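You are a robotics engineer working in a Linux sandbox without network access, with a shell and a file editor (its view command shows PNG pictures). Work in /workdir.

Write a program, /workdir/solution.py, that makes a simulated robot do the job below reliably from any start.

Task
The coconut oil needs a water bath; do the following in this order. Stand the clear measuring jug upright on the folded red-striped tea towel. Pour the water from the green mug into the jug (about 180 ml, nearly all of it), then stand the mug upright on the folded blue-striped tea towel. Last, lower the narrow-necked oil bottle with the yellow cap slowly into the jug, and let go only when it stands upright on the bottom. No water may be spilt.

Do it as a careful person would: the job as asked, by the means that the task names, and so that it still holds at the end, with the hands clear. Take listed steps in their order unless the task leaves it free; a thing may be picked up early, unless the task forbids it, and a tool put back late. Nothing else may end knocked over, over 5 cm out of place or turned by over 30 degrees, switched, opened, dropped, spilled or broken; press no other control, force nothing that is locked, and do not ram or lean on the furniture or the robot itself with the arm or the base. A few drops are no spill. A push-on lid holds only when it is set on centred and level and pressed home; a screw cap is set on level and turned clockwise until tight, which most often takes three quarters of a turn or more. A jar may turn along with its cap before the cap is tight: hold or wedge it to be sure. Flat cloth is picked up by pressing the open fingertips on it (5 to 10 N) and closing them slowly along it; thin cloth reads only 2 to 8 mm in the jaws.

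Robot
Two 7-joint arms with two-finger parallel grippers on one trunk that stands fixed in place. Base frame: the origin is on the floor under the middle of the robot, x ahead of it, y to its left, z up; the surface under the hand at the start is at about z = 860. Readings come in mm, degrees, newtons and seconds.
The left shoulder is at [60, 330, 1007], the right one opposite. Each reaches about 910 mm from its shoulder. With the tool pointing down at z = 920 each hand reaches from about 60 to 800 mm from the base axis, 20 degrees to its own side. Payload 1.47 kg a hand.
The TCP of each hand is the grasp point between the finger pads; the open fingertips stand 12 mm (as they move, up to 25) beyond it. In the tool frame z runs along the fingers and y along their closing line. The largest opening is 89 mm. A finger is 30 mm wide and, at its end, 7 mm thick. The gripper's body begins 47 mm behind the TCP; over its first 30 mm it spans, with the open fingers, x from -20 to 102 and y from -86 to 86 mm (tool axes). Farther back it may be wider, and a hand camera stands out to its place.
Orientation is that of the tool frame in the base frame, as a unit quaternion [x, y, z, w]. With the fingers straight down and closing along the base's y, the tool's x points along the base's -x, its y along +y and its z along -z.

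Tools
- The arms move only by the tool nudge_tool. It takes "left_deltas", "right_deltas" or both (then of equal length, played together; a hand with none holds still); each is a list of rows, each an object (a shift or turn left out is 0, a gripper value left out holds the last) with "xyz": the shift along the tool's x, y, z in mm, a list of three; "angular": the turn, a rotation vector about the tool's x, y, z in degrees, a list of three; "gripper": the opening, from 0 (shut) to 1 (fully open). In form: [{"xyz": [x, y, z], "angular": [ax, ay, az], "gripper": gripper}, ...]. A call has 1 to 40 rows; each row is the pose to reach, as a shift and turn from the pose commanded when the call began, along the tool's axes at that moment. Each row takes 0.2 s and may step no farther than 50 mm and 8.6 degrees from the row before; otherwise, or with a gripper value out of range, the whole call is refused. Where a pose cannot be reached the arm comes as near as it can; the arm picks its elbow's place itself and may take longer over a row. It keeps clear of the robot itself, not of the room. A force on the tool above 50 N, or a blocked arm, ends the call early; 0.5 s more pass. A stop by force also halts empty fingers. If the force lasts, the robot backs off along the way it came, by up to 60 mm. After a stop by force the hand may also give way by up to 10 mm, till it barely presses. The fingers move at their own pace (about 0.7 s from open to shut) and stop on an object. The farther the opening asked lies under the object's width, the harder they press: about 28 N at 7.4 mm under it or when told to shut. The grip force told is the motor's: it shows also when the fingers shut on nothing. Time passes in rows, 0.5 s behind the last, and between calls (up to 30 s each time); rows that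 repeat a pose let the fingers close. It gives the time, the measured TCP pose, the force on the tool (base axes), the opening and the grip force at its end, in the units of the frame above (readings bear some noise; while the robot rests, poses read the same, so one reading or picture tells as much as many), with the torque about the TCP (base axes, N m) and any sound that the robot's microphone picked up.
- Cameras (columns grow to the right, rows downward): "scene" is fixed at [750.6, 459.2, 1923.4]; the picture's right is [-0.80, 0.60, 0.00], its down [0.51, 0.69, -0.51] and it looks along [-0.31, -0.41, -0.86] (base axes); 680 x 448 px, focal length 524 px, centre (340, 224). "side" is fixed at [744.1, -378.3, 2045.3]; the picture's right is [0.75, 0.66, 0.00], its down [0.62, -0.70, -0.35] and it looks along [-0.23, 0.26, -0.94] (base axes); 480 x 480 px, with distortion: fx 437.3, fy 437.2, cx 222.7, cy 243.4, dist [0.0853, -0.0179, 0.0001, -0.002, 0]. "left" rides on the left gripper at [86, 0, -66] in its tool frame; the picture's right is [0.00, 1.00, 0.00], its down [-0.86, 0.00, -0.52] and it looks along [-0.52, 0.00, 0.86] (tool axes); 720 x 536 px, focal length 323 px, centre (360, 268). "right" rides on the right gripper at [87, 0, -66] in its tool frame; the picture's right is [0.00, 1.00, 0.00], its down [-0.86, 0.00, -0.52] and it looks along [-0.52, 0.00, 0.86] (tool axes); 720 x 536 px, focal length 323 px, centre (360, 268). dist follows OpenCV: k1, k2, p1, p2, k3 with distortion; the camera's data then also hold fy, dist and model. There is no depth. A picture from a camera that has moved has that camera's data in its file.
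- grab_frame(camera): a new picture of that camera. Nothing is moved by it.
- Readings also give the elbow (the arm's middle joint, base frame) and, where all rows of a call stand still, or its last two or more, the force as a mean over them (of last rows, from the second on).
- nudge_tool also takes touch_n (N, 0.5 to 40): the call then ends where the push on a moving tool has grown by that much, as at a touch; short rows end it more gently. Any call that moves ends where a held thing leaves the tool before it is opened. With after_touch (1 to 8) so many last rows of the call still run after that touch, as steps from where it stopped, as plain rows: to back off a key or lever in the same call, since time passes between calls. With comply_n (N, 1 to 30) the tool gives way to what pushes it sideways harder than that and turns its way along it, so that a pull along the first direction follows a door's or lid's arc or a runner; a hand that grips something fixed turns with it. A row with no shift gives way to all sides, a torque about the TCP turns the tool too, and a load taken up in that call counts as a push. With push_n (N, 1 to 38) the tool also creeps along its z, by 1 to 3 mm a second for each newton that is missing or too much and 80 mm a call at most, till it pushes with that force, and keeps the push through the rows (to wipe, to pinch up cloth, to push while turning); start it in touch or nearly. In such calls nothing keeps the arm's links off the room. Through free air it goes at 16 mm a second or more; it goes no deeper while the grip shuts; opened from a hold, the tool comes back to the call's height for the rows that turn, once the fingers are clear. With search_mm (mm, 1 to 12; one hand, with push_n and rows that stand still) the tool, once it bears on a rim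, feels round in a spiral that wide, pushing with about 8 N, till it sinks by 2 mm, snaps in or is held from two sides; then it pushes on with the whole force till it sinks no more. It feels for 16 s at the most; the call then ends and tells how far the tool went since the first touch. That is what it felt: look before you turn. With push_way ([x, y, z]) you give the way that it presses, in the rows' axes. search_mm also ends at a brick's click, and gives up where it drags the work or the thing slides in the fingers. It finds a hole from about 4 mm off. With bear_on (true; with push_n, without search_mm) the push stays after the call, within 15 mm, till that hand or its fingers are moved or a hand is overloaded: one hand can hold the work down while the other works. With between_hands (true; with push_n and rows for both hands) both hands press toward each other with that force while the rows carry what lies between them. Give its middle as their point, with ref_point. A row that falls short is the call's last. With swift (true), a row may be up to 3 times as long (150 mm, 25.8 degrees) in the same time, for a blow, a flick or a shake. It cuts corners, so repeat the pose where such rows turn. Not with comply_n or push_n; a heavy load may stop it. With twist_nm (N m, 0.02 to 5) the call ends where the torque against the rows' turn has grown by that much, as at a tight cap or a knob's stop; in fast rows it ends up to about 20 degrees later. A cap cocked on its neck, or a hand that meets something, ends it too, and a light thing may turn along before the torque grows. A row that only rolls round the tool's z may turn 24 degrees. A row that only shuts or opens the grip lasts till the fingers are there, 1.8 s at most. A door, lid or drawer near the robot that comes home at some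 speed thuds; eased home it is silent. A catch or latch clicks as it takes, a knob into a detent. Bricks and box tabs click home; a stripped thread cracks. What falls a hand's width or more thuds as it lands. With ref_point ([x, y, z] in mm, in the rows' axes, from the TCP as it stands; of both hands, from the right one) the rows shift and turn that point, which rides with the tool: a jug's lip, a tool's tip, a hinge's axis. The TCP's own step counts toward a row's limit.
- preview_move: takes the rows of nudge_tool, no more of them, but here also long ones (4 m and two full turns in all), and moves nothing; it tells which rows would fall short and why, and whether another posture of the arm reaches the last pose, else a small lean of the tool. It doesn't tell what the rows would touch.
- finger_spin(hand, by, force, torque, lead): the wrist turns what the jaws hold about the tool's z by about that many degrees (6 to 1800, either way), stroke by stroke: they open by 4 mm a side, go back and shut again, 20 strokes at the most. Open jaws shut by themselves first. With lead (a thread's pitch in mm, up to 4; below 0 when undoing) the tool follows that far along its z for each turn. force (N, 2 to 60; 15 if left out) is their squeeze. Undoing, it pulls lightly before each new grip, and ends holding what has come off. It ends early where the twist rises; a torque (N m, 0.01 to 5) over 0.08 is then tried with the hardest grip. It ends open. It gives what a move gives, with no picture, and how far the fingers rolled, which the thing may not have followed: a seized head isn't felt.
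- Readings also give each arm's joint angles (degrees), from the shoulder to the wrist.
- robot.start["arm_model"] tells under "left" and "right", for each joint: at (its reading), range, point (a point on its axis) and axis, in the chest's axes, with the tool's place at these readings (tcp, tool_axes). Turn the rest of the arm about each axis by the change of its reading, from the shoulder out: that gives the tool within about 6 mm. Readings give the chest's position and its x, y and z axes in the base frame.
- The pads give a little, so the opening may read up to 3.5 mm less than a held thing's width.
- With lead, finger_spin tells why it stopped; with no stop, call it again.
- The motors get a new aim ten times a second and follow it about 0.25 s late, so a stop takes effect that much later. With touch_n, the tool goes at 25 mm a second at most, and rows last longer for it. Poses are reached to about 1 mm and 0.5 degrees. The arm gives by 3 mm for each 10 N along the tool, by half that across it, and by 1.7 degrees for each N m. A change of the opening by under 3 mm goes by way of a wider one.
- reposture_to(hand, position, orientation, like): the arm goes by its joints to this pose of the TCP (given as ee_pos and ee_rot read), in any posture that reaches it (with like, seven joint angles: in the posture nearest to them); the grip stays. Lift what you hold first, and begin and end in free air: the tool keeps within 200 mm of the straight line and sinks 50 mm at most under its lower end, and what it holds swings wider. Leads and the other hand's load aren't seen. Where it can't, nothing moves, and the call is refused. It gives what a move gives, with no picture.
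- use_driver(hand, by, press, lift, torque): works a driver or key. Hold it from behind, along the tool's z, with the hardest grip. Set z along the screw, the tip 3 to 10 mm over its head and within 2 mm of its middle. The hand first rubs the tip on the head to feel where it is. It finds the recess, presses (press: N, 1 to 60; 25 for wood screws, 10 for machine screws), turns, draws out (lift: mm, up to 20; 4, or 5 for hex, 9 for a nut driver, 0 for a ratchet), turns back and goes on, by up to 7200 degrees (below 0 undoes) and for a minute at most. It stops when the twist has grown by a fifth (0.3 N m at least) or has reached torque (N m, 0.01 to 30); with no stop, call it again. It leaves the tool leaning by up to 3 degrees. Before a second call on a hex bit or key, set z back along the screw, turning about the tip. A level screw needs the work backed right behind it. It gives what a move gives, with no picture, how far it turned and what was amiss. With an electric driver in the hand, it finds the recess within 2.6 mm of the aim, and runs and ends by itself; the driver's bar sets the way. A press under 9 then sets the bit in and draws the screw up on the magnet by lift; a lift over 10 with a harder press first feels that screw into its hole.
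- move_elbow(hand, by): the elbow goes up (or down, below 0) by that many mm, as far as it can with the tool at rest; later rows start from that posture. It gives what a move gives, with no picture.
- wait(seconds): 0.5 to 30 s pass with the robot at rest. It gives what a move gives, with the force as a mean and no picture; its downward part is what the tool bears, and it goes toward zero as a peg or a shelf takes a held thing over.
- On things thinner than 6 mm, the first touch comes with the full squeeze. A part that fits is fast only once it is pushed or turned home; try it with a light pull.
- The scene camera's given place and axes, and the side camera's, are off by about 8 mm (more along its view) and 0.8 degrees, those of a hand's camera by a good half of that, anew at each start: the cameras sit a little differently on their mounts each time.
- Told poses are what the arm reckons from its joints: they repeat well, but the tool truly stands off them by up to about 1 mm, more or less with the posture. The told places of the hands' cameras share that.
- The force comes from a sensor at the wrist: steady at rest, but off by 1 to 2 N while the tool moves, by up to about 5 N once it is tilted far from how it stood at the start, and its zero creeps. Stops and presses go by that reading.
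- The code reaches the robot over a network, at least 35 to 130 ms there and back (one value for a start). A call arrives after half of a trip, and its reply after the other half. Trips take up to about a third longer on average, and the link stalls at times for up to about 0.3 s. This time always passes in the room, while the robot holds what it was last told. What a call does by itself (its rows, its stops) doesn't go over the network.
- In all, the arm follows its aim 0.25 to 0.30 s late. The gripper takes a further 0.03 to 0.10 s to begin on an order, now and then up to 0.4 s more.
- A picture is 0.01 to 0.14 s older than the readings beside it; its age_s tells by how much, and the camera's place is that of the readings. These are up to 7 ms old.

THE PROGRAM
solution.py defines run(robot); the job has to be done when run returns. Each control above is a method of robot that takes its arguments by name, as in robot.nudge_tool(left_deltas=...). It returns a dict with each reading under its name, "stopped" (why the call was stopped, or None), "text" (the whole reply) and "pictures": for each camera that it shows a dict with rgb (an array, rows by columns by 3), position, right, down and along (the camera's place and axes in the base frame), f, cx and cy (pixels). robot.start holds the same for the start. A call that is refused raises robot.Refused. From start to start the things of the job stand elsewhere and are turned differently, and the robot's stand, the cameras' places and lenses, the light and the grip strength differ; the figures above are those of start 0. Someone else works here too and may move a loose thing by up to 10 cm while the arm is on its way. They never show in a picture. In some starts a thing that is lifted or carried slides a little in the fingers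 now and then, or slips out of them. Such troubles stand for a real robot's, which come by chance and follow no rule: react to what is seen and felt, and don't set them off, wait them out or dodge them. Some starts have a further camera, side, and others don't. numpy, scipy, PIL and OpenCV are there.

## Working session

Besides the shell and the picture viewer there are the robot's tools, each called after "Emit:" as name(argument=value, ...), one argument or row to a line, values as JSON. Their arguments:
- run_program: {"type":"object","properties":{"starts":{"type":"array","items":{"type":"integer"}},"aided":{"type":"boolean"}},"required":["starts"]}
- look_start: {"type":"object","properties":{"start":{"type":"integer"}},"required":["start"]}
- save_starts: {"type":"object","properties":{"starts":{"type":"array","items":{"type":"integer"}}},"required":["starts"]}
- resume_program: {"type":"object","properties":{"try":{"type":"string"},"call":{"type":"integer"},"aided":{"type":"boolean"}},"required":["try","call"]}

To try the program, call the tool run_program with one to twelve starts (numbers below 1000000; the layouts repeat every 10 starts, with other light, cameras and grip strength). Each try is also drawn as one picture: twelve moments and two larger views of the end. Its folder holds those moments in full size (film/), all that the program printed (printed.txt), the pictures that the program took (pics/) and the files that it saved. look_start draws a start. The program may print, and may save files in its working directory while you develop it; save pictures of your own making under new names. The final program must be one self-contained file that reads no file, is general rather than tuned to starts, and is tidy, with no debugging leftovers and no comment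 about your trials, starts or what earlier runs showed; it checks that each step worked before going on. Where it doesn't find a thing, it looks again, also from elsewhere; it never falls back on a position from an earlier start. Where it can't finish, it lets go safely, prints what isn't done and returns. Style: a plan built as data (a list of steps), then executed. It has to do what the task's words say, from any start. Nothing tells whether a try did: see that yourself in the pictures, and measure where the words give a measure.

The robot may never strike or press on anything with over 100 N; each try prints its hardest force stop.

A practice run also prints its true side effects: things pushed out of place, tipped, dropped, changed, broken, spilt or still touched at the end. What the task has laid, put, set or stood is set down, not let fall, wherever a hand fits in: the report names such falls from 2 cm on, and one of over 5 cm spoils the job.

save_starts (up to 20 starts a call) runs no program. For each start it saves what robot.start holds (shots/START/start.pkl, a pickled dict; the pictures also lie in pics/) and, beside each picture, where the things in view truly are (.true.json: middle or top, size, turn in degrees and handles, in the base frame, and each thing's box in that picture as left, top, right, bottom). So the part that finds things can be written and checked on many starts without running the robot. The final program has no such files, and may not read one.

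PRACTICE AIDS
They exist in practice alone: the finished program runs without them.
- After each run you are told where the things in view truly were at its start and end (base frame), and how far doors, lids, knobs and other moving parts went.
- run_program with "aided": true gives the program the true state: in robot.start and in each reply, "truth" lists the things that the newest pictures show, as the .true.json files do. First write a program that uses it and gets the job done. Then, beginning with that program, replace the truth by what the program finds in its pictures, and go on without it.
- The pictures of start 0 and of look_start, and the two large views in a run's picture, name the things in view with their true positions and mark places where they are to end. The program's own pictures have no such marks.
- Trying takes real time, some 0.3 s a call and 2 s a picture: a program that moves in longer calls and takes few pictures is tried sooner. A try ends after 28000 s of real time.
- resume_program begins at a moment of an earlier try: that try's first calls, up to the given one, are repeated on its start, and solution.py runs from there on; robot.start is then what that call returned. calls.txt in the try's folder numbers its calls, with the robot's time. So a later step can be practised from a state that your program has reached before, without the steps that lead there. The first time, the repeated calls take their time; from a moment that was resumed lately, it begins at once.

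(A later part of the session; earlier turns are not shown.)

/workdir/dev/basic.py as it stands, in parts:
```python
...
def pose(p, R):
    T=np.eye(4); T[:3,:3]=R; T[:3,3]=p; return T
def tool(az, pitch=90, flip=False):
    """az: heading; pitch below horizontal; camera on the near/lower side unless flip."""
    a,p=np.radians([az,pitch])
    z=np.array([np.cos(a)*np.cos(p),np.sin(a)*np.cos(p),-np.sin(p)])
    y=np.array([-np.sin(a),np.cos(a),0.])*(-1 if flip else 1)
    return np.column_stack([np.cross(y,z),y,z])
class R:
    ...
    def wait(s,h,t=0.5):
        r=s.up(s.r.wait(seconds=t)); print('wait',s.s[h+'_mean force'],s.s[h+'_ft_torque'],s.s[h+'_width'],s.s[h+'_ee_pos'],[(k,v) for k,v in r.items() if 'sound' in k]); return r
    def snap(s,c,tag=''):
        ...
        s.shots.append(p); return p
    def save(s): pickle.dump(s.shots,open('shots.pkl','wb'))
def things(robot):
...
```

View /workdir/viz/a.png

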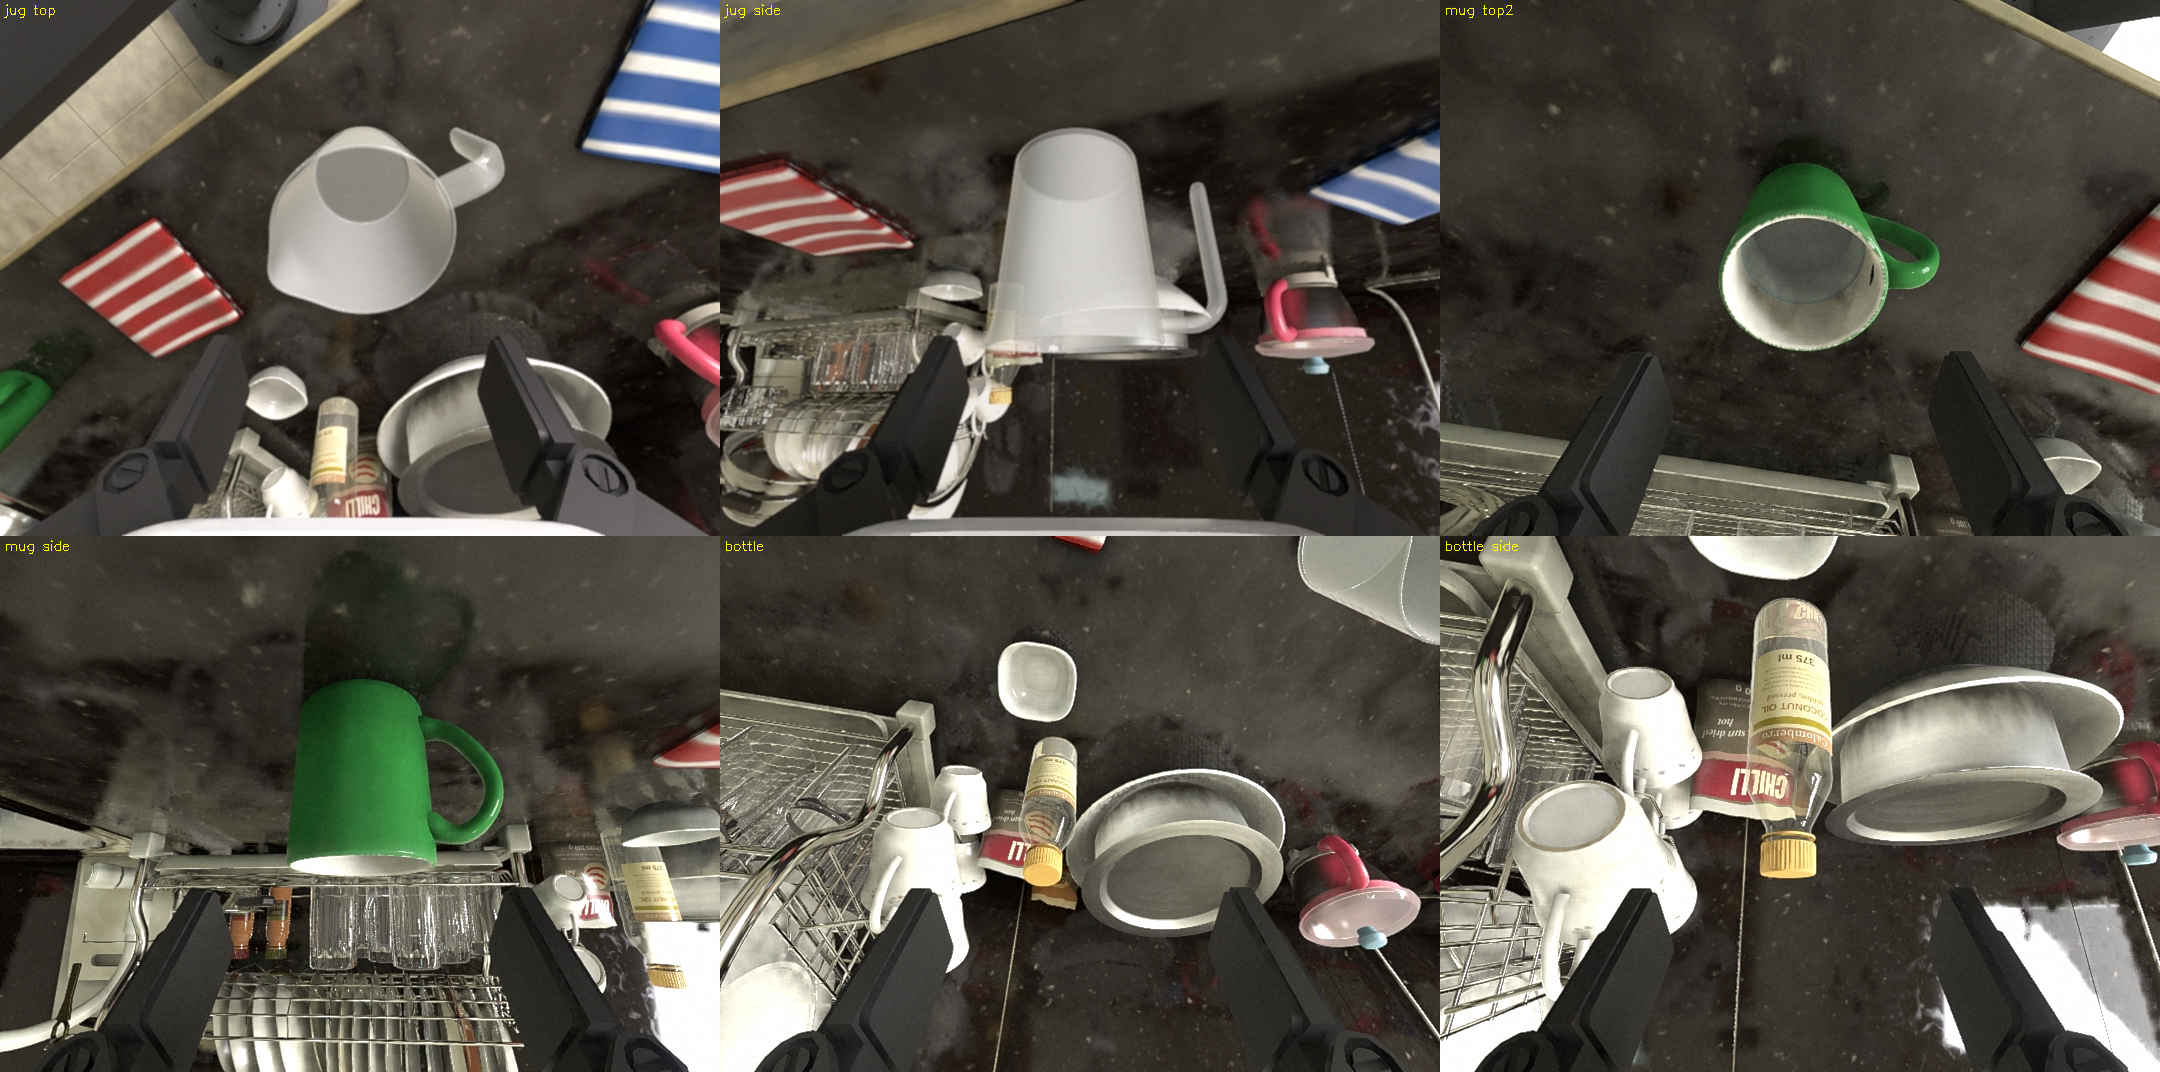

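View /workdir/runs/003_start2/film.png

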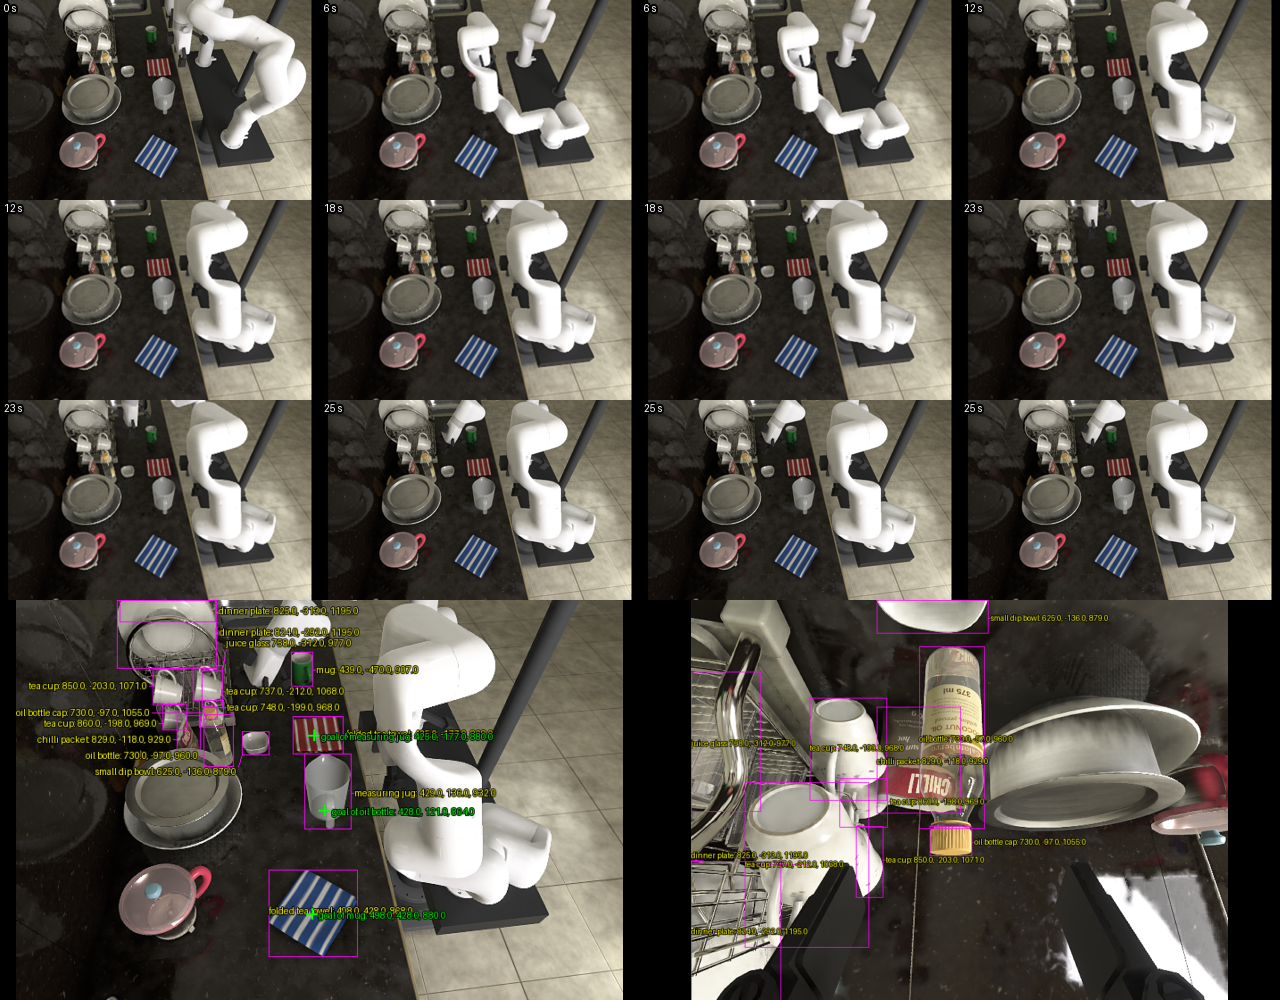

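```bash
cd /workdir; cat > dev/kin.py <<'E'
import numpy as np
from scipy.spatial.transform import Rotation as Rot
class Kin:
    def __init__(s,start,h):
        m=start['arm_model'][h]; C=np.array(start['chest axes']).T; c=np.array(start['chest position'])
        s.q0=np.radians(m['at']); s.lim=np.radians(m['range'])
        s.p=np.array(m['point'])@C.T+c; s.a=np.array(m['axis'])@C.T; s.a/=np.linalg.norm(s.a,axis=1)[:,None]
        s.T0=np.eye(4); s.T0[:3,:3]=Rot.from_matrix(C@np.array(m['tool_axes']).T).as_matrix(); s.T0[:3,3]=C@m['tcp']+c
    def fk(s,q):
        Rs=Rot.from_rotvec(s.a*(q-s.q0)[:,None]).as_matrix()
        R=np.eye(3); t=np.zeros(3); P=np.empty((7,3)); A=np.empty((7,3))
        for i in range(7):
            P[i]=R@s.p[i]+t; A[i]=R@s.a[i]
            t=t+R@(s.p[i]-Rs[i]@s.p[i]); R=R@Rs[i]
        T=np.eye(4); T[:3,:3]=R@s.T0[:3,:3]; T[:3,3]=R@s.T0[:3,3]+t
        return T,P,A
    def ik(s,q,G,it=30,w=None,bias=None):
        q=q.copy(); w=np.ones(7) if w is None else w
        for _ in range(it):
            T,P,A=s.fk(q)
            e=np.r_[(G[:3,3]-T[:3,3])/1000,Rot.from_matrix(G[:3,:3]@T[:3,:3].T).as_rotvec()*.3]
            if np.linalg.norm(e)<1e-5 and bias is None: break
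            J=np.vstack([np.cross(A,T[:3,3]-P).T/1000,A.T*.3])*w
            Ji=J.T@np.linalg.inv(J@J.T+1e-5*np.eye(6))
            d=w*(Ji@e)
            if bias is not None: d=d+(np.eye(7)-Ji@J)@bias(q)
            d*=min(1,.3/np.abs(d).max())
            q=np.clip(q+d,s.lim[:,0],s.lim[:,1])
        return q,np.linalg.norm(e)*1000
E
cat > /tmp/t.py <<'E'
import sys; sys.path.insert(0,'dev')
from kin import *; from basic import *
np.set_printoptions(precision=1,suppress=True,linewidth=150)
def path(A,B,n=20):
    rv=Rot.from_matrix(A[:3,:3].T@B[:3,:3]).as_rotvec()
    return [pose(A[:3,3]+(B[:3,3]-A[:3,3])*i/n,A[:3,:3]@Rot.from_rotvec(rv*i/n).as_matrix()) for i in range(1,n+1)]
def test(k,q0,q1,via=()):
    q=np.radians(q0); A=k.fk(q)[0]; B=k.fk(np.radians(q1))[0]
    for W in list(via)+[B]:
        for G in path(A,W): q,e=k.ik(q,G)
        A=W
    print('pred',np.degrees(q),'\ntrue',np.array(q1),B[:3,3], 'elbows',k.fk(q)[1][3],k.fk(np.radians(q1))[1][3])
s=pickle.load(open('shots/0/start.pkl','rb')); k=Kin(s,'right')
test(k,[43.4,-15.5,-1.8,75.6,-0.5,120.0,-138.7],[41.0,-25.0,-9.4,82.7,-4.6,122.1,-150.1])
s=pickle.load(open('shots/2/start.pkl','rb')); k=Kin(s,'right'); l=Kin(s,'left')
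print(s['right_joint angles'],s['left_joint angles'])
test(k,s['right_joint angles'],[50.8, -42.2, -28.2, 94.9, -21.6, 121.6, -142.8])
test(k,[50.8, -42.2, -28.2, 94.9, -21.6, 121.6, -142.8],[63.0, -36.8, -60.5, 105.6, -31.8, 94.2, -154.3])
test(k,[164.9, -30.0, -110.1, 56.2, -34.6, 100.7, -154.9],[110.3, -12.7, -84.4, 112.0, -32.5, 32.4, -151.7])
test(l,s['left_joint angles'],[63.5, -11.5, -29.6, 102.2, -5.6, 87.8, -175.5])
test(l,[133.4, -99.2, -31.5, 159.2, -81.2, 121.1, -96.7],[131.2, -65.6, -23.7, 82.4, -50.5, 151.5, -106.3],[pose([318,151,1200],tool(-15,70))])
for i in range(20):
    s=pickle.load(open(f'shots/{i}/start.pkl','rb')); print(i,s['left_joint angles'],s['right_joint angles'])
E
python3 /tmp/t.py
```

```text
pred [  41.1  -25.    -9.4   82.7   -4.6  122.1 -150.1] 
true [  41.   -25.    -9.4   82.7   -4.6  122.1 -150.1] [ 292.  -229.6 1294.1] elbows [   7.6 -387.  1294.6] [   7.5 -386.9 1294.6]
[64.6, -18.9, -24.2, 92.2, -7.9, 105.1, -140.5] [61.1, -18.2, -21.8, 92.0, -6.9, 104.9, -141.4]
pred [  51.9  -42.6  -28.4   94.8  -22.   121.9 -142.1] 
true [  50.8  -42.2  -28.2   94.9  -21.6  121.6 -142.8] [ 300.  -400.6 1250.1] elbows [ -21.7 -474.9 1254. ] [ -23.6 -471.7 1255.2]
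pred [  62.5  -36.3  -60.4  105.7  -31.4   93.9 -154.7] 
true [  63.   -36.8  -60.5  105.6  -31.8   94.2 -154.3] [ 444.5 -488.6 1099.5] elbows [  30.  -486.5 1258.5] [  30.4 -488.8 1257.1]
pred [ 111.8  -15.5  -84.6  111.6  -37.1   33.9 -148.8] 
true [ 110.3  -12.7  -84.4  112.   -32.5   32.4 -151.7] [ 630.4 -116.4 1100. ] elbows [ 135.8 -379.  1290.7] [ 129.5 -367.7 1294. ]
pred [  65.1  -11.7  -31.   102.2   -5.9   87.8 -175. ] 
true [  63.5  -11.5  -29.6  102.2   -5.6   87.8 -175.5] [ 428.1  120.4 1120.6] elbows [  78.2  355.1 1303. ] [  77.2  353.7 1303.2]
pred [ 131.1  -65.6  -23.7   82.4  -50.5  151.5 -106.3] 
true [ 131.2  -65.6  -23.7   82.4  -50.5  151.5 -106.3] [ 350.2  330.2 1250.4] elbows [ 238.4  501.8 1171.9] [ 238.6  501.7 1171.8]
0 [36.3, -8.1, -0.9, 79.8, -0.2, 108.3, -144.7] [43.4, -15.5, -1.8, 75.6, -0.5, 120.0, -138.7]
1 [66.3, -21.0, -25.3, 93.4, -9.1, 105.5, -139.9] [67.8, -23.5, -26.1, 95.0, -10.5, 106.1, -139.4]
2 [61.1, -18.2, -21.8, 92.0, -6.9, 104.9, -141.4] [64.6, -18.9, -24.2, 92.2, -7.9, 105.1, -140.5]
3 [43.1, -17.3, -1.0, 82.6, -0.3, 114.8, -138.1] [39.2, -12.6, 1.8, 72.1, 0.4, 120.4, -138.6]
4 [49.9, -21.9, -14.6, 95.8, -5.6, 105.3, -145.3] [64.0, -17.6, -23.8, 91.3, -7.3, 104.8, -140.6]
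5 [51.2, -15.9, -7.7, 73.2, -2.5, 122.6, -137.6] [65.4, -19.9, -24.7, 92.8, -8.5, 105.3, -140.2]
6 [40.3, -8.6, -4.7, 79.7, -0.7, 108.8, -144.5] [71.5, -25.5, -27.9, 87.8, -12.7, 114.6, -139.4]
7 [47.3, -10.9, -10.1, 86.7, -2.0, 103.9, -143.1] [40.3, -10.6, 1.1, 67.5, 0.2, 123.1, -138.5]
8 [40.4, -17.3, 1.0, 83.4, 0.3, 113.9, -138.5] [43.4, -17.2, -0.9, 83.9, -0.2, 113.4, -137.6]
9 [84.7, -36.1, -32.6, 98.9, -20.0, 111.5, -130.2] [44.9, -11.2, -8.3, 86.9, -1.7, 104.0, -143.5]
10 [61.1, -18.0, -21.8, 91.9, -6.8, 104.8, -141.4] [43.8, -16.1, -1.9, 77.9, -0.6, 118.2, -138.3]
11 [40.7, -13.2, 0.7, 73.2, 0.2, 120.0, -138.6] [68.6, -23.3, -26.6, 94.7, -10.6, 106.1, -139.1]
12 [46.7, -15.5, -4.8, 72.3, -1.5, 123.1, -138.8] [48.1, -12.9, -11.3, 88.6, -2.6, 104.1, -143.6]
13 [72.3, -18.3, -29.9, 81.9, -9.9, 113.8, -140.4] [54.8, -12.9, -17.3, 83.8, -4.0, 108.5, -143.4]
14 [42.5, -19.1, -1.0, 85.2, -0.4, 113.9, -138.5] [41.9, -14.9, -0.5, 76.0, -0.1, 119.0, -138.6]
15 [72.8, -18.7, -30.1, 83.2, -10.1, 112.9, -139.9] [54.1, -14.1, -16.2, 89.3, -4.0, 104.3, -142.6]
16 [54.5, -19.5, -17.3, 93.6, -5.9, 104.9, -143.6] [70.5, -24.9, -27.4, 89.0, -12.2, 113.1, -139.4]
17 [46.6, -10.5, -9.4, 86.3, -1.7, 104.0, -143.1] [40.7, -15.0, 0.7, 77.6, 0.3, 117.5, -138.5]
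18 [85.9, -27.2, -35.5, 88.3, -16.8, 113.5, -133.4] [54.2, -13.7, -16.2, 88.9, -3.9, 104.3, -142.5]
19 [58.3, -27.8, -20.3, 99.0, -9.8, 107.0, -142.6] [39.3, -14.6, 1.7, 76.5, 0.5, 118.1, -138.7]
```

```bash
cd /workdir; mkdir -p parts; cat > parts/10_geometry.py <<'E'


# ---------------------------------------------------------------- geometry

def pose(position, rotation=np.eye(3)):
    out = np.eye(4)
    out[:3, :3], out[:3, 3] = rotation, position
    return out


def turn(axis, degrees):
    return Rotation.from_rotvec(np.asarray(axis, float) * np.radians(degrees)).as_matrix()


def heading(degrees):
    return np.array([np.cos(np.radians(degrees)), np.sin(np.radians(degrees)), 0.0])


def bearing(vector):
    return np.degrees(np.arctan2(vector[1], vector[0]))


def wrapped(degrees):
    return (degrees + 180.0) % 360.0 - 180.0


def pointing(azimuth, pitch=90.0, camera_above=False):
    """Tool axes for fingers that point along azimuth, pitch below level, and close horizontally."""
    z = heading(azimuth) * np.cos(np.radians(pitch)) - UP * np.sin(np.radians(pitch))
    y = heading(azimuth + (-90.0 if camera_above else 90.0))
    return np.column_stack([np.cross(y, z), y, z])


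def shifted(frame, by):
    return pose(frame[:3, 3] + by, frame[:3, :3])


def at_height(frame, z):
    return shifted(frame, UP * (z - frame[2, 3]))


def placed(frame, points):
    return points @ frame[:3, :3].T + frame[:3, 3]


def gap(a, b):
    """Distance in mm and angle in degrees between two poses."""
    angle = Rotation.from_matrix(a[:3, :3].T @ b[:3, :3]).magnitude()
    return np.linalg.norm(a[:3, 3] - b[:3, 3]), np.degrees(angle)


def between(a, b, share):
    """The pose a share of the way from a to b; both may be stacks of poses."""
    spin = Rotation.from_matrix(np.swapaxes(a[..., :3, :3], -1, -2) @ b[..., :3, :3]).as_rotvec()
    out = a + (b - a) * share
    out[..., :3, :3] = a[..., :3, :3] @ Rotation.from_rotvec(spin * share).as_matrix()
    return out


def circle(radius, z, count):
    angle = np.linspace(0.0, 2 * np.pi, count, endpoint=False)
    return np.column_stack([radius * np.cos(angle), radius * np.sin(angle), np.full(count, z)])


def unit(vectors):
    return vectors / np.maximum(np.linalg.norm(vectors, axis=-1, keepdims=True), 1e-9)


# ---------------------------------------------------------------- the arm's kinematics

class Chain:
    """Kinematics of one arm, for many postures at once. Joint angles are in radians."""

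    def __init__(self, start, side):
        model = start["arm_model"][side]
        axes, origin = np.array(start["chest axes"]).T, np.array(start["chest position"])
        self.zero = np.radians(model["at"])
        self.low, self.high = np.radians(model["range"]).T
        self.points = np.array(model["point"]) @ axes.T + origin
        self.axes = unit(np.array(model["axis"]) @ axes.T)
        self.skews = np.array([np.cross(np.eye(3), axis) for axis in self.axes])
        self.tool = pose(axes @ model["tcp"] + origin,
                         Rotation.from_matrix(axes @ np.array(model["tool_axes"]).T).as_matrix())
        self.shoulder = self.points[1]

    def forward(self, q):
        """Tool poses, and a point on and the direction of each joint's axis."""
        rotation, shift = np.tile(np.eye(3), (len(q), 1, 1)), np.zeros((len(q), 3))
        points, axes = np.empty((2, len(q), 7, 3))
        for i, (point, skew) in enumerate(zip(self.points, self.skews)):
            angle = (q[:, i] - self.zero[i])[:, None, None]
            points[:, i], axes[:, i] = rotation @ point + shift, rotation @ self.axes[i]
            rotation = rotation @ (np.eye(3) + np.sin(angle) * skew + (1 - np.cos(angle)) * (skew @ skew))
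            shift = points[:, i] - rotation @ point
        tool = np.tile(np.eye(4), (len(q), 1, 1))
        tool[:, :3, :3], tool[:, :3, 3] = rotation @ self.tool[:3, :3], rotation @ self.tool[:3, 3] + shift
        return tool, points, axes

    def solve(self, q, goals, rounds, rest=None):
        """Goes to the goals by the least joint motion, as the arm does; also gives the miss in mm."""
        for done in range(rounds + 1):
            tool, points, axes = self.forward(q)
            spin = Rotation.from_matrix(goals[:, :3, :3] @ np.swapaxes(tool[:, :3, :3], 1, 2)).as_rotvec()
            error = np.hstack([goals[:, :3, 3] - tool[:, :3, 3], 300.0 * spin])
            if done == rounds:
                return q, np.linalg.norm(error, axis=1)
            columns = np.concatenate([np.cross(axes, tool[:, None, :3, 3] - points), 300.0 * axes], axis=2)
            jacobian = np.swapaxes(columns, 1, 2)
            drift = np.zeros_like(q) if rest is None or done > rounds - 4 else REST_PULL * (rest - q)
            error = error[..., None] - jacobian @ drift[..., None]
            step = drift + (columns @ np.linalg.solve(jacobian @ columns + 20.0 * np.eye(6), error))[..., 0]
            q = q + step * np.minimum(1.0, 0.4 / np.abs(step).max(axis=1, keepdims=True).clip(1e-9))

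    def postures(self, goals):
        """Elbow-up postures for the tool poses, and how far each misses."""
        wrists = goals[:, :3, 3] - 247.0 * goals[:, :3, 2] - self.shoulder
        rest = np.tile(np.radians([0.0, -10.0, 0.0, 90.0, 0.0, 80.0, 0.0]), (len(goals), 1))
        rest[:, 0] = np.arctan2(wrists[:, 1], wrists[:, 0]) * np.sign(self.axes[0, 2])
        rest[:, 0] -= np.arctan2(*(self.forward(rest[:1] * (np.arange(7) > 0))[1][0, 5] - self.shoulder)[1::-1]) \
            * np.sign(self.axes[0, 2])
        tool, _, axes = self.forward(rest)
        rest[:, 6] = np.arctan2((np.cross(tool[:, :3, 1], goals[:, :3, 1]) * axes[:, 6]).sum(1),
                                (tool[:, :3, 1] * goals[:, :3, 1]).sum(1))
        q, miss = self.solve(rest, goals, 30, rest)
        q[:, ::2] = (q[:, ::2] + np.pi) % (2 * np.pi) - np.pi
        return q, miss

    def margin(self, q):
        """Degrees left to the nearest joint stop."""
        return np.degrees(np.minimum(q - self.low, self.high - q).min(axis=1))
E
cat > parts/00_head.py <<'E'
"""Water bath for the coconut oil. Lengths are in mm, angles in degrees, forces in N."""
from dataclasses import dataclass, field, replace

import cv2
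import numpy as np
from scipy import ndimage
from scipy.optimize import least_squares
from scipy.spatial.transform import Rotation

UP = np.array([0.0, 0.0, 1.0])
COUNTER = 860.0
REST_PULL = np.array([0.1, 0.0, 0.4, 0.0, 0.1, 0.0, 0.0])
E
cat > /tmp/t.py <<'E'
exec(open('parts/00_head.py').read()+open('parts/10_geometry.py').read())
import pickle,time
np.set_printoptions(precision=1,suppress=True,linewidth=150)
s=pickle.load(open('shots/2/start.pkl','rb'))
CAM=pose([86,0,-66],np.array([[0,1,0],[-.8555,0,-.5177],[-.5177,0,.8555]]).T)
for h,sg in (('right',-1),('left',1)):
    c=Chain(s,h)
    G=[]
    for p,az,pi in [((400,150,1220),0,90),((440,130,1180),50,90),((480,170,1220),95,90),((330,220,1220),10,68),((400,120,1170),30,108),((430,60,1200),70,72)]:
        G.append(pose([p[0],sg*p[1],p[2]],pointing(sg*az,pi)))
    G=np.array(G); t=time.time(); q,m=c.postures(G); print(time.time()-t); print(np.degrees(q),m,c.margin(q))
E
python3 /tmp/t.py
```

```text
0.0071353912353515625
[[  27.9  -10.7    0.    85.9    0.   104.8 -152.1]
 [  27.8   -5.4    0.    87.6    0.    97.8 -102.2]
 [  20.9    2.7    0.    71.2    0.   106.1  -64.1]
 [  31.7  -43.     1.7  116.7  -13.7   89.8 -138.9]
 [  22.5   -3.5   -0.3   87.    14.8  107.2 -124.7]
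 [  46.     8.2   -0.3   68.6  -17.2  110.3  -69.3]] [0. 0. 0. 0. 0. 0.] [22.9 72.8 71.9 36.1 50.3 67.7]
0.006750583648681641
[[  27.9  -10.7   -0.    86.     0.   104.8 -152.1]
 [  27.7   -5.4   -0.    87.7    0.    97.8 -102.3]
 [  20.8    2.6    0.    71.3    0.   106.1  -64.2]
 [  31.6  -43.     1.7  116.7  -13.7   89.9 -138.9]
 [  22.5   -3.5   -0.3   87.    14.8  107.2 -124.7]
 [  46.     8.2   -0.3   68.7  -17.2  110.3  -69.3]] [0. 0. 0. 0. 0. 0.] [22.9 72.7 71.9 36.1 50.3 67.7]
```

```bash
cd /workdir; python3 - <<'E'
s=open('parts/10_geometry.py').read()
a=s.index("        rest[:, 0] -= np"); b=s.index("        tool, _, axes = self.forward(rest)")
open('parts/10_geometry.py','w').write(s[:a]+s[b:])
E
cat > parts/40_hand.py <<'E'


# ---------------------------------------------------------------- moving a hand

class Hand:
    """One arm with its gripper and camera. Both hands share the newest readings."""

    def __init__(self, robot, side, readings):
        self.robot, self.side, self.readings = robot, side, readings
        self.chain = Chain(robot.start, side)
        self.outward = np.sign(self.chain.shoulder[1])
        self.mount = np.zeros(6)

    def read(self, name):
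        return np.array(self.readings[f"{self.side}_{name}"], float)

    @property
    def pose(self):
        return pose(self.read("ee_pos"), Rotation.from_quat(self.read("ee_rot")).as_matrix())

    @property
    def joints(self):
        return np.radians(self.read("joint angles"))

    @property
    def width(self):
        return float(self.read("width"))

    def send(self, control, **arguments):
        """Calls a control of the robot and tells why it stopped early, if it did."""
        reply = control(**arguments)
        self.readings.update(reply)
        return reply["stopped"]

    def play(self, poses, **options):
        back = np.linalg.inv(self.pose)
        rows = [{"xyz": (back @ each)[:3, 3].tolist(),
                 "angular": Rotation.from_matrix((back @ each)[:3, :3]).as_rotvec(degrees=True).tolist()}
                for each in poses]
        return self.send(self.robot.nudge_tool, **{f"{self.side}_deltas": rows}, **options)

    def move(self, *waypoints, pace=FREE, **options):
        """Goes through the poses, starting and ending gently; pace is in mm and degrees a second."""
        path = [self.pose, *waypoints]
        lengths = [max(np.divide(gap(a, b), pace)) + 1e-6 for a, b in zip(path, path[1:])]
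        marks = np.concatenate([[0.0], np.cumsum(lengths)])
        calls = int(np.ceil(marks[-1] / (32 * ROW_TIME)))
        rows = int(np.ceil(marks[-1] / calls / ROW_TIME))
        speeds = np.concatenate([[0.33, 0.67], np.ones(max(rows - 2, 0)), [0.67, 0.33, 0.0]])
        for call in range(calls):
            times = marks[-1] * (call + np.cumsum(speeds) / speeds.sum()) / calls
            legs = np.clip(np.searchsorted(marks, times) - 1, 0, len(lengths) - 1)
            stopped = self.play([between(path[i], path[i + 1], (t - marks[i]) / lengths[i])
                                 for i, t in zip(legs, times)], **options)
            if stopped:
                return stopped
        return None

    def open_to(self, width):
        return self.send(self.robot.nudge_tool, **{f"{self.side}_deltas": [{"gripper": min(width / FULL_WIDTH, 1.0)}]})

    def force(self, seconds=0.6):
        self.send(self.robot.wait, seconds=seconds)
        return self.read("mean force")

    def repose(self, goal, joints):
        return self.send(self.robot.reposture_to, hand=self.side, position=goal[:3, 3].tolist(),
                         orientation=Rotation.from_matrix(goal[:3, :3]).as_quat().tolist(),
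                         like=np.degrees(joints).tolist())
E
cat >> parts/00_head.py <<'E'
ROW_TIME = 0.2
FULL_WIDTH = 89.0
FREE = (200.0, 38.0)
E
cat > dev/base.py <<'E'
import glob, pickle, os
def load(*names):
    return ''.join(open(f).read() for f in sorted(glob.glob('/workdir/parts/*.py')) if not names or os.path.basename(f)[:2] in names)
E
cat > solution.py <<'E'
import sys, pickle; sys.path.insert(0,'/workdir/dev')
from base import load
exec(load('00','10','40'))
from basic import things
def run(robot):
    rd=dict(robot.start); H={s:Hand(robot,s,rd) for s in('left','right')}
    S=[]; o=things(robot); j,m,b=o['j'],o['m'],o['b']
    def snap(h,tag):
        r=robot.grab_frame(camera=h.side); p=dict(r['pictures'][h.side]); p.update(tag=tag,cam=h.side,truth=r.get('truth'),T=h.pose,q=h.joints); S.append(p)
    def go(h,p,az,pi,tag,flip=False,rep=False):
        G=pose(p,pointing(az,pi,flip))
        if rep:
            q,_=h.chain.postures(G[None]); st=h.repose(G,q[0]); h.force()
        else: st=h.move(G)
        print(h.side,tag,st,np.round(gap(G,h.pose),1),np.degrees(h.joints).round(),rd['time_s'])
        if tag: snap(h,tag)
    for s in H:
        p=dict(robot.start['pictures'][s]); p.update(tag='cal',cam=s,truth=robot.start['truth'],T=H[s].pose,q=H[s].joints); S.append(p)
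    for h in H.values():
        g=h.outward
        for (x,y,z),az,pi in [((340,260,1240),15,72),((430,240,1170),20,106),((440,200,1200),55,100),((400,200,1230),95,98),((350,260,1200),60,76),((360,330,1260),40,90)]:
            go(h,(x,g*y,z),g*az,pi,'cal')
    L,R=H['left'],H['right']
    go(L,(j[0],j[1],1200),30,90,'jug')
    go(L,(j[0]+20,j[1],1090),70,90,'jug')
    go(L,(j[0]-60,j[1]-90,1040),50,50,'jug')
    go(L,(j[0]-60,j[1]-90,1200),50,70,None)
    go(L,(360,330,1260),40,90,None)
    go(R,(m[0],m[1],1120),-60,90,'mug')
    go(R,(m[0],m[1]+40,1020),-90,60,'mug')
    go(R,(m[0],m[1]+40,1200),-90,90,None)
    for dy in (-45,0,45): go(R,(b[0]-170,b[1]+dy+30,1220),0,62,'bottle',True,dy==-45)
    go(R,(b[0]-50,b[1],1140),0,55,'bottle2',True)
    pickle.dump(S,open('shots.pkl','wb'))
E
```

```text
(no output)
```

Emit:
run_program(
  starts=[2,1,4],
  aided=true,
)

```text
start 2: the program ran to its end; ended at 56 s after 46 calls; force stops 0; side effects: none; picture: runs/004_start2/film.png
truly, at the start (base frame, mm): measuring jug middle [429.0, 136.0, 932.0], turned 88.0 degrees; folded tea towel middle [425.0, -177.0, 868.0], turned 179.0 degrees; mug middle [439.0, -470.0, 907.0], turned 109.0 degrees; folded tea towel middle [498.0, 428.0, 868.0], turned -39.0 degrees; oil bottle middle [730.0, -97.0, 960.0], turned -86.0 degrees; jug top [428.0, 121.0, 864.0], turned 88.0 degrees; oil bottle cap middle [730.0, -97.0, 1055.0], turned -86.0 degrees; tea cup middle [737.0, -212.0, 1068.0], turned -176.0 degrees; small dip bowl middle [625.0, -136.0, 879.0], turned -84.0 degrees
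truly, at the end (base frame, mm): measuring jug middle [429.0, 136.0, 932.0], turned 88.0 degrees; folded tea towel middle [425.0, -177.0, 868.0], turned 179.0 degrees; mug middle [439.0, -470.0, 907.0], turned 109.0 degrees; folded tea towel middle [498.0, 428.0, 868.0], turned -39.0 degrees; oil bottle middle [730.0, -97.0, 960.0], turned -86.0 degrees; jug top [428.0, 121.0, 864.0], turned 88.0 degrees; oil bottle cap middle [730.0, -97.0, 1055.0], turned -86.0 degrees; tea cup middle [737.0, -212.0, 1068.0], turned -176.0 degrees; tea cup middle [850.0, -203.0, 1071.0], turned -176.0 degrees; tea cup middle [748.0, -199.0, 968.0], turned -176.0 degrees; dinner plate middle [824.0, -292.0, 1195.0], turned -38.0 degrees; dinner plate middle [825.0, -313.0, 1195.0], turned -44.0 degrees; small dip bowl middle [625.0, -136.0, 879.0], turned -84.0 degrees; chilli packet middle [829.0, -118.0, 929.0], turned -96.0 degrees; juice glass middle [758.0, -312.0, 977.0], turned -86.0 degrees; tea cup middle [860.0, -198.0, 969.0], turned -176.0 degrees
left cal None [0.9 0.1] [  53.  -41.  -13.  108.  -24.  101. -130.] 2.0
left cal None [0.5 0.4] [  54.   -5.  -43.   86.    5.  111. -147.] 4.3
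left cal None [0.4 0.6] [  53.   -8.  -36.   85.    6.  105. -106.] 6.5
left cal None [0.9 0.4] [ 51. -19. -25.  91.  -1. 102. -59.] 9.0
left cal None [0.6 0.3] [ 55. -33. -17. 107. -24. 106. -86.] 11.5
left cal None [0.3 0.4] [  62.  -31.  -34.   87.  -19.  118. -117.] 13.5
right cal None [0.2 0.2] [  55.  -42.  -14.  108.  -25.  102. -128.] 15.6
right cal None [0.9 0.1] [  58.   -5.  -46.   86.    5.  111. -147.] 17.8
right cal None [0.6 0.2] [  56.   -9.  -38.   85.    4.  104. -105.] 20.2
right cal None [0.5 0.3] [ 54. -20. -27.  91.  -2. 102. -58.] 22.7
right cal None [0.8 0.3] [ 58. -33. -18. 107. -25. 107. -84.] 25.2
right cal None [0.2 0.5] [  65.  -32.  -35.   87.  -20.  119. -116.] 27.2
left jug None [1.1 0.3] [  68.   -6.  -35.   84.   -4.  102. -117.] 29.7
left jug None [0.1 0.3] [ 63.  -8. -32. 104.  -4.  83. -78.] 32.1
left jug None [0.4 0.2] [ 74.  -1. -10. 111. -36.  89. -59.] 34.6
left None None [1.3 0.6] [ 69.  -2. -13.  82. -20. 104. -78.] 36.6
left None None [2.3 0.7] [  62.  -31.  -34.   87.  -19.  118. -116.] 39.4
right mug None [0.5 0.3] [  62.  -34.  -60.  102.  -29.   96. -116.] 41.8
right mug None [0.6 0.4] [ 50. -24. -43. 128. -46.  81. -68.] 44.3
right None None [0.8 0.5] [ 57. -21. -55.  88. -17. 104. -91.] 46.5
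right bottle None [0.4 0.2] [ 35.  -3.  -6.  89. -15.  70.  31.] 50.8
right bottle None [1.  0.2] [ 37.   2.  -4.  82. -16.  72.  35.] 52.5
right bottle None [0.3 0.3] [ 39.   8.  -2.  74. -17.  76.  39.] 54.1
right bottle2 None [1.  0.3] [ 30.  13.  -6.  86. -16.  49.  31.] 56.4

start 1: the program ran to its end; ended at 59 s after 46 calls; force stops 0; side effects: none; picture: runs/004_start1/film.png
truly, at the start (base frame, mm): measuring jug middle [591.0, 88.0, 932.0], turned -91.0 degrees; folded tea towel middle [460.0, -182.0, 868.0], turned 94.0 degrees; mug middle [408.0, -505.0, 907.0], turned 140.0 degrees; folded tea towel middle [549.0, 308.0, 868.0], turned 151.0 degrees; oil bottle middle [659.0, -60.0, 960.0], turned -13.0 degrees; jug top [591.0, 103.0, 864.0], turned -91.0 degrees; oil bottle cap middle [659.0, -60.0, 1055.0], turned -13.0 degrees
truly, at the end (base frame, mm): measuring jug middle [591.0, 88.0, 932.0], turned -91.0 degrees; folded tea towel middle [460.0, -182.0, 868.0], turned 94.0 degrees; mug middle [408.0, -505.0, 907.0], turned 140.0 degrees; folded tea towel middle [549.0, 308.0, 868.0], turned 151.0 degrees; oil bottle middle [659.0, -60.0, 960.0], turned -13.0 degrees; jug top [591.0, 103.0, 864.0], turned -91.0 degrees; oil bottle cap middle [659.0, -60.0, 1055.0], turned -13.0 degrees; tea cup middle [787.0, -262.0, 1068.0], turned -176.0 degrees; small dip bowl middle [675.0, -186.0, 879.0], turned -84.0 degrees; aluminium pot lid middle [868.0, 49.0, 983.0], turned -90.0 degrees; tea cup middle [798.0, -249.0, 968.0], turned -176.0 degrees; aluminium pot middle [868.0, 52.0, 927.0], turned -90.0 degrees; tea cup middle [900.0, -253.0, 1071.0], turned -176.0 degrees; chilli packet middle [879.0, -168.0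, 929.0], turned -96.0 degrees; wide serving bowl middle [868.0, 52.0, 895.0], turned -90.0 degrees; dinner plate middle [874.0, -342.0, 1195.0], turned -38.0 degrees
left cal None [0.8 0.2] [  57.  -42.  -15.  108.  -26.  102. -128.] 2.0
left cal None [1.4 0.6] [  60.   -5.  -48.   86.    5.  111. -146.] 4.3
left cal None [0.8 0.3] [  58.   -9.  -40.   85.    4.  104. -105.] 6.6
left cal None [0.7 0.5] [ 55. -20. -28.  91.  -2. 103. -58.] 9.1
left cal None [0.8 0.3] [ 60. -34. -19. 107. -26. 108. -83.] 11.6
left cal None [0.5 0.2] [  66.  -32.  -35.   86.  -20.  119. -115.] 13.7
right cal None [0.3 0.3] [  58.  -42.  -15.  108.  -26.  102. -127.] 15.8
right cal None [0.7 0.5] [  62.   -6.  -50.   86.    4.  111. -146.] 18.1
right cal None [0.5 0.4] [  60.   -9.  -41.   85.    4.  104. -105.] 20.4
right cal None [0.7 0.4] [ 56. -21. -29.  92.  -3. 102. -57.] 22.9
right cal None [0.8 0.4] [ 61. -34. -20. 106. -26. 108. -83.] 25.4
right cal None [0.7 0.5] [  68.  -33.  -36.   87.  -21.  119. -114.] 27.5
left jug None [33.3  1.2] [  32.   40.  -45.   21.   32.  124. -135.] 30.4
left jug None [1.5 0.5] [ 49.  33. -46.  59.  24.  96. -99.] 32.9
left jug None [0.7 0.4] [ 93.  31. -59.  88. -15.  74. -87.] 35.4
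left None None [0.6 0.3] [  61.   37.  -48.   35.    8.  111. -105.] 38.0
left None None [1.2 0.5] [  82.  -39.  -38.   86.  -27.  123. -105.] 41.2
right mug None [0.8 0.4] [  63.  -42.  -59.  102.  -35.  101. -115.] 43.8
right mug None [0.8 0.2] [ 49. -32. -45. 131. -52.  83. -68.] 46.3
right None None [0.8 0.2] [ 59. -28. -54.  89. -24. 107. -90.] 48.6
right bottle None [0.2 0.1] [ 40. -10.  -2.  96. -18.  73.  40.] 53.1
right bottle None [0.3 0.2] [ 42.  -5.   1.  89. -19.  75.  44.] 54.9
right bottle None [0.7 0.4] [ 43.   2.   4.  81. -21.  78.  48.] 56.5
right bottle2 None [0.9 0.2] [ 34.   4.  -3.  97. -22.  51.  41.] 58.9

start 4: the program ran to its end; ended at 59 s after 46 calls; force stops 0; side effects: none; picture: runs/004_start4/film.png
truly, at the start (base frame, mm): measuring jug middle [455.0, 134.0, 932.0], turned -166.0 degrees; folded tea towel middle [381.0, -67.0, 868.0], turned 77.0 degrees; mug middle [369.0, -459.0, 907.0], turned -133.0 degrees; folded tea towel middle [480.0, 357.0, 868.0], turned 144.0 degrees; oil bottle middle [564.0, -25.0, 960.0], turned -40.0 degrees; jug top [469.0, 138.0, 864.0], turned -166.0 degrees; oil bottle cap middle [564.0, -25.0, 1055.0], turned -40.0 degrees; tea cup middle [737.0, -212.0, 1068.0], turned -176.0 degrees; small dip bowl middle [625.0, -136.0, 879.0], turned -84.0 degrees
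truly, at the end (base frame, mm): measuring jug middle [455.0, 134.0, 932.0], turned -166.0 degrees; folded tea towel middle [381.0, -67.0, 868.0], turned 77.0 degrees; mug middle [369.0, -459.0, 907.0], turned -133.0 degrees; folded tea towel middle [480.0, 357.0, 868.0], turned 144.0 degrees; oil bottle middle [564.0, -25.0, 960.0], turned -40.0 degrees; jug top [469.0, 138.0, 864.0], turned -166.0 degrees; oil bottle cap middle [564.0, -25.0, 1055.0], turned -40.0 degrees; tea cup middle [737.0, -212.0, 1068.0], turned -176.0 degrees; small dip bowl middle [625.0, -136.0, 879.0], turned -84.0 degrees; tea cup middle [748.0, -199.0, 968.0], turned -176.0 degrees; aluminium pot lid middle [818.0, 99.0, 983.0], turned -90.0 degrees; tea cup middle [850.0, -203.0, 1071.0], turned -176.0 degrees; aluminium pot middle [818.0, 102.0, 927.0], turned -90.0 degrees; chilli packet middle [829.0, -118.0, 929.0], turned -96.0 degrees; juice glass middle [758.0, -312.0, 977.0], turned -86.0 degrees; dinner plate middle [824.0, -292.0, 1195.0], turned -38.0 degrees
left cal None [0.6 0.3] [  43.  -40.   -9.  109.  -20.   99. -135.] 2.1
left cal None [1.  0.4] [  42.   -4.  -32.   86.    6.  111. -148.] 4.4
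left cal None [0.5 0.3] [  42.   -7.  -26.   85.    6.  105. -107.] 6.8
left cal None [1.2 0.2] [ 38. -18. -16.  92.   2. 102. -62.] 9.3
left cal None [0.2 0.3] [ 45. -32. -12. 107. -21. 105. -89.] 11.9
left cal None [0.7 0.2] [  50.  -27.  -29.   87.  -14.  116. -123.] 14.1
right cal None [0.4 0.5] [  55.  -42.  -14.  108.  -25.  101. -129.] 16.2
right cal None [0.7 0.5] [  57.   -4.  -45.   85.    5.  111. -147.] 18.6
right cal None [0.6 0.2] [  56.   -9.  -37.   86.    5.  104. -105.] 21.0
right cal None [0.3 0.2] [ 52. -20. -26.  91.  -2. 102. -58.] 23.5
right cal None [1.  0.2] [ 58. -33. -18. 107. -25. 107. -84.] 26.1
right cal None [1.2 0.4] [  64.  -31.  -34.   87.  -19.  118. -116.] 28.3
left jug None [1.2 0.3] [  54.    1.  -30.   77.    1.  102. -125.] 30.8
left jug None [1.  0.3] [ 53.  -2. -28.  98.  -1.  83. -85.] 33.4
left jug None [0.5 0.4] [ 66.   0.  -8. 111. -38.  85. -63.] 36.0
left None None [1.2 0.3] [ 61.   0. -11.  80. -20. 103. -84.] 38.3
left None None [1.7 0.2] [  61.  -31.  -33.   87.  -18.  118. -117.] 41.2
right mug None [0.9 0.3] [  53.  -44.  -44.  114.  -30.  100. -108.] 43.4
right mug None [0.4 0.3] [ 42. -34. -28. 138. -43.  87. -62.] 46.0
right None None [1.5 0.4] [ 48. -33. -36.  99. -20. 107. -80.] 48.3
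right bottle None [0.3 0.3] [ 46. -18.   5. 102. -20.  78.  52.] 53.0
right bottle None [0.9 0.4] [ 46. -11.   8.  95. -21.  80.  55.] 54.7
right bottle None [0.9 0.2] [ 47.  -4.  12.  87. -23.  82.  59.] 56.5
right bottle2 None [0.6 0.3] [ 39.  -7.   3. 108. -28.  55.  53.] 58.9
```

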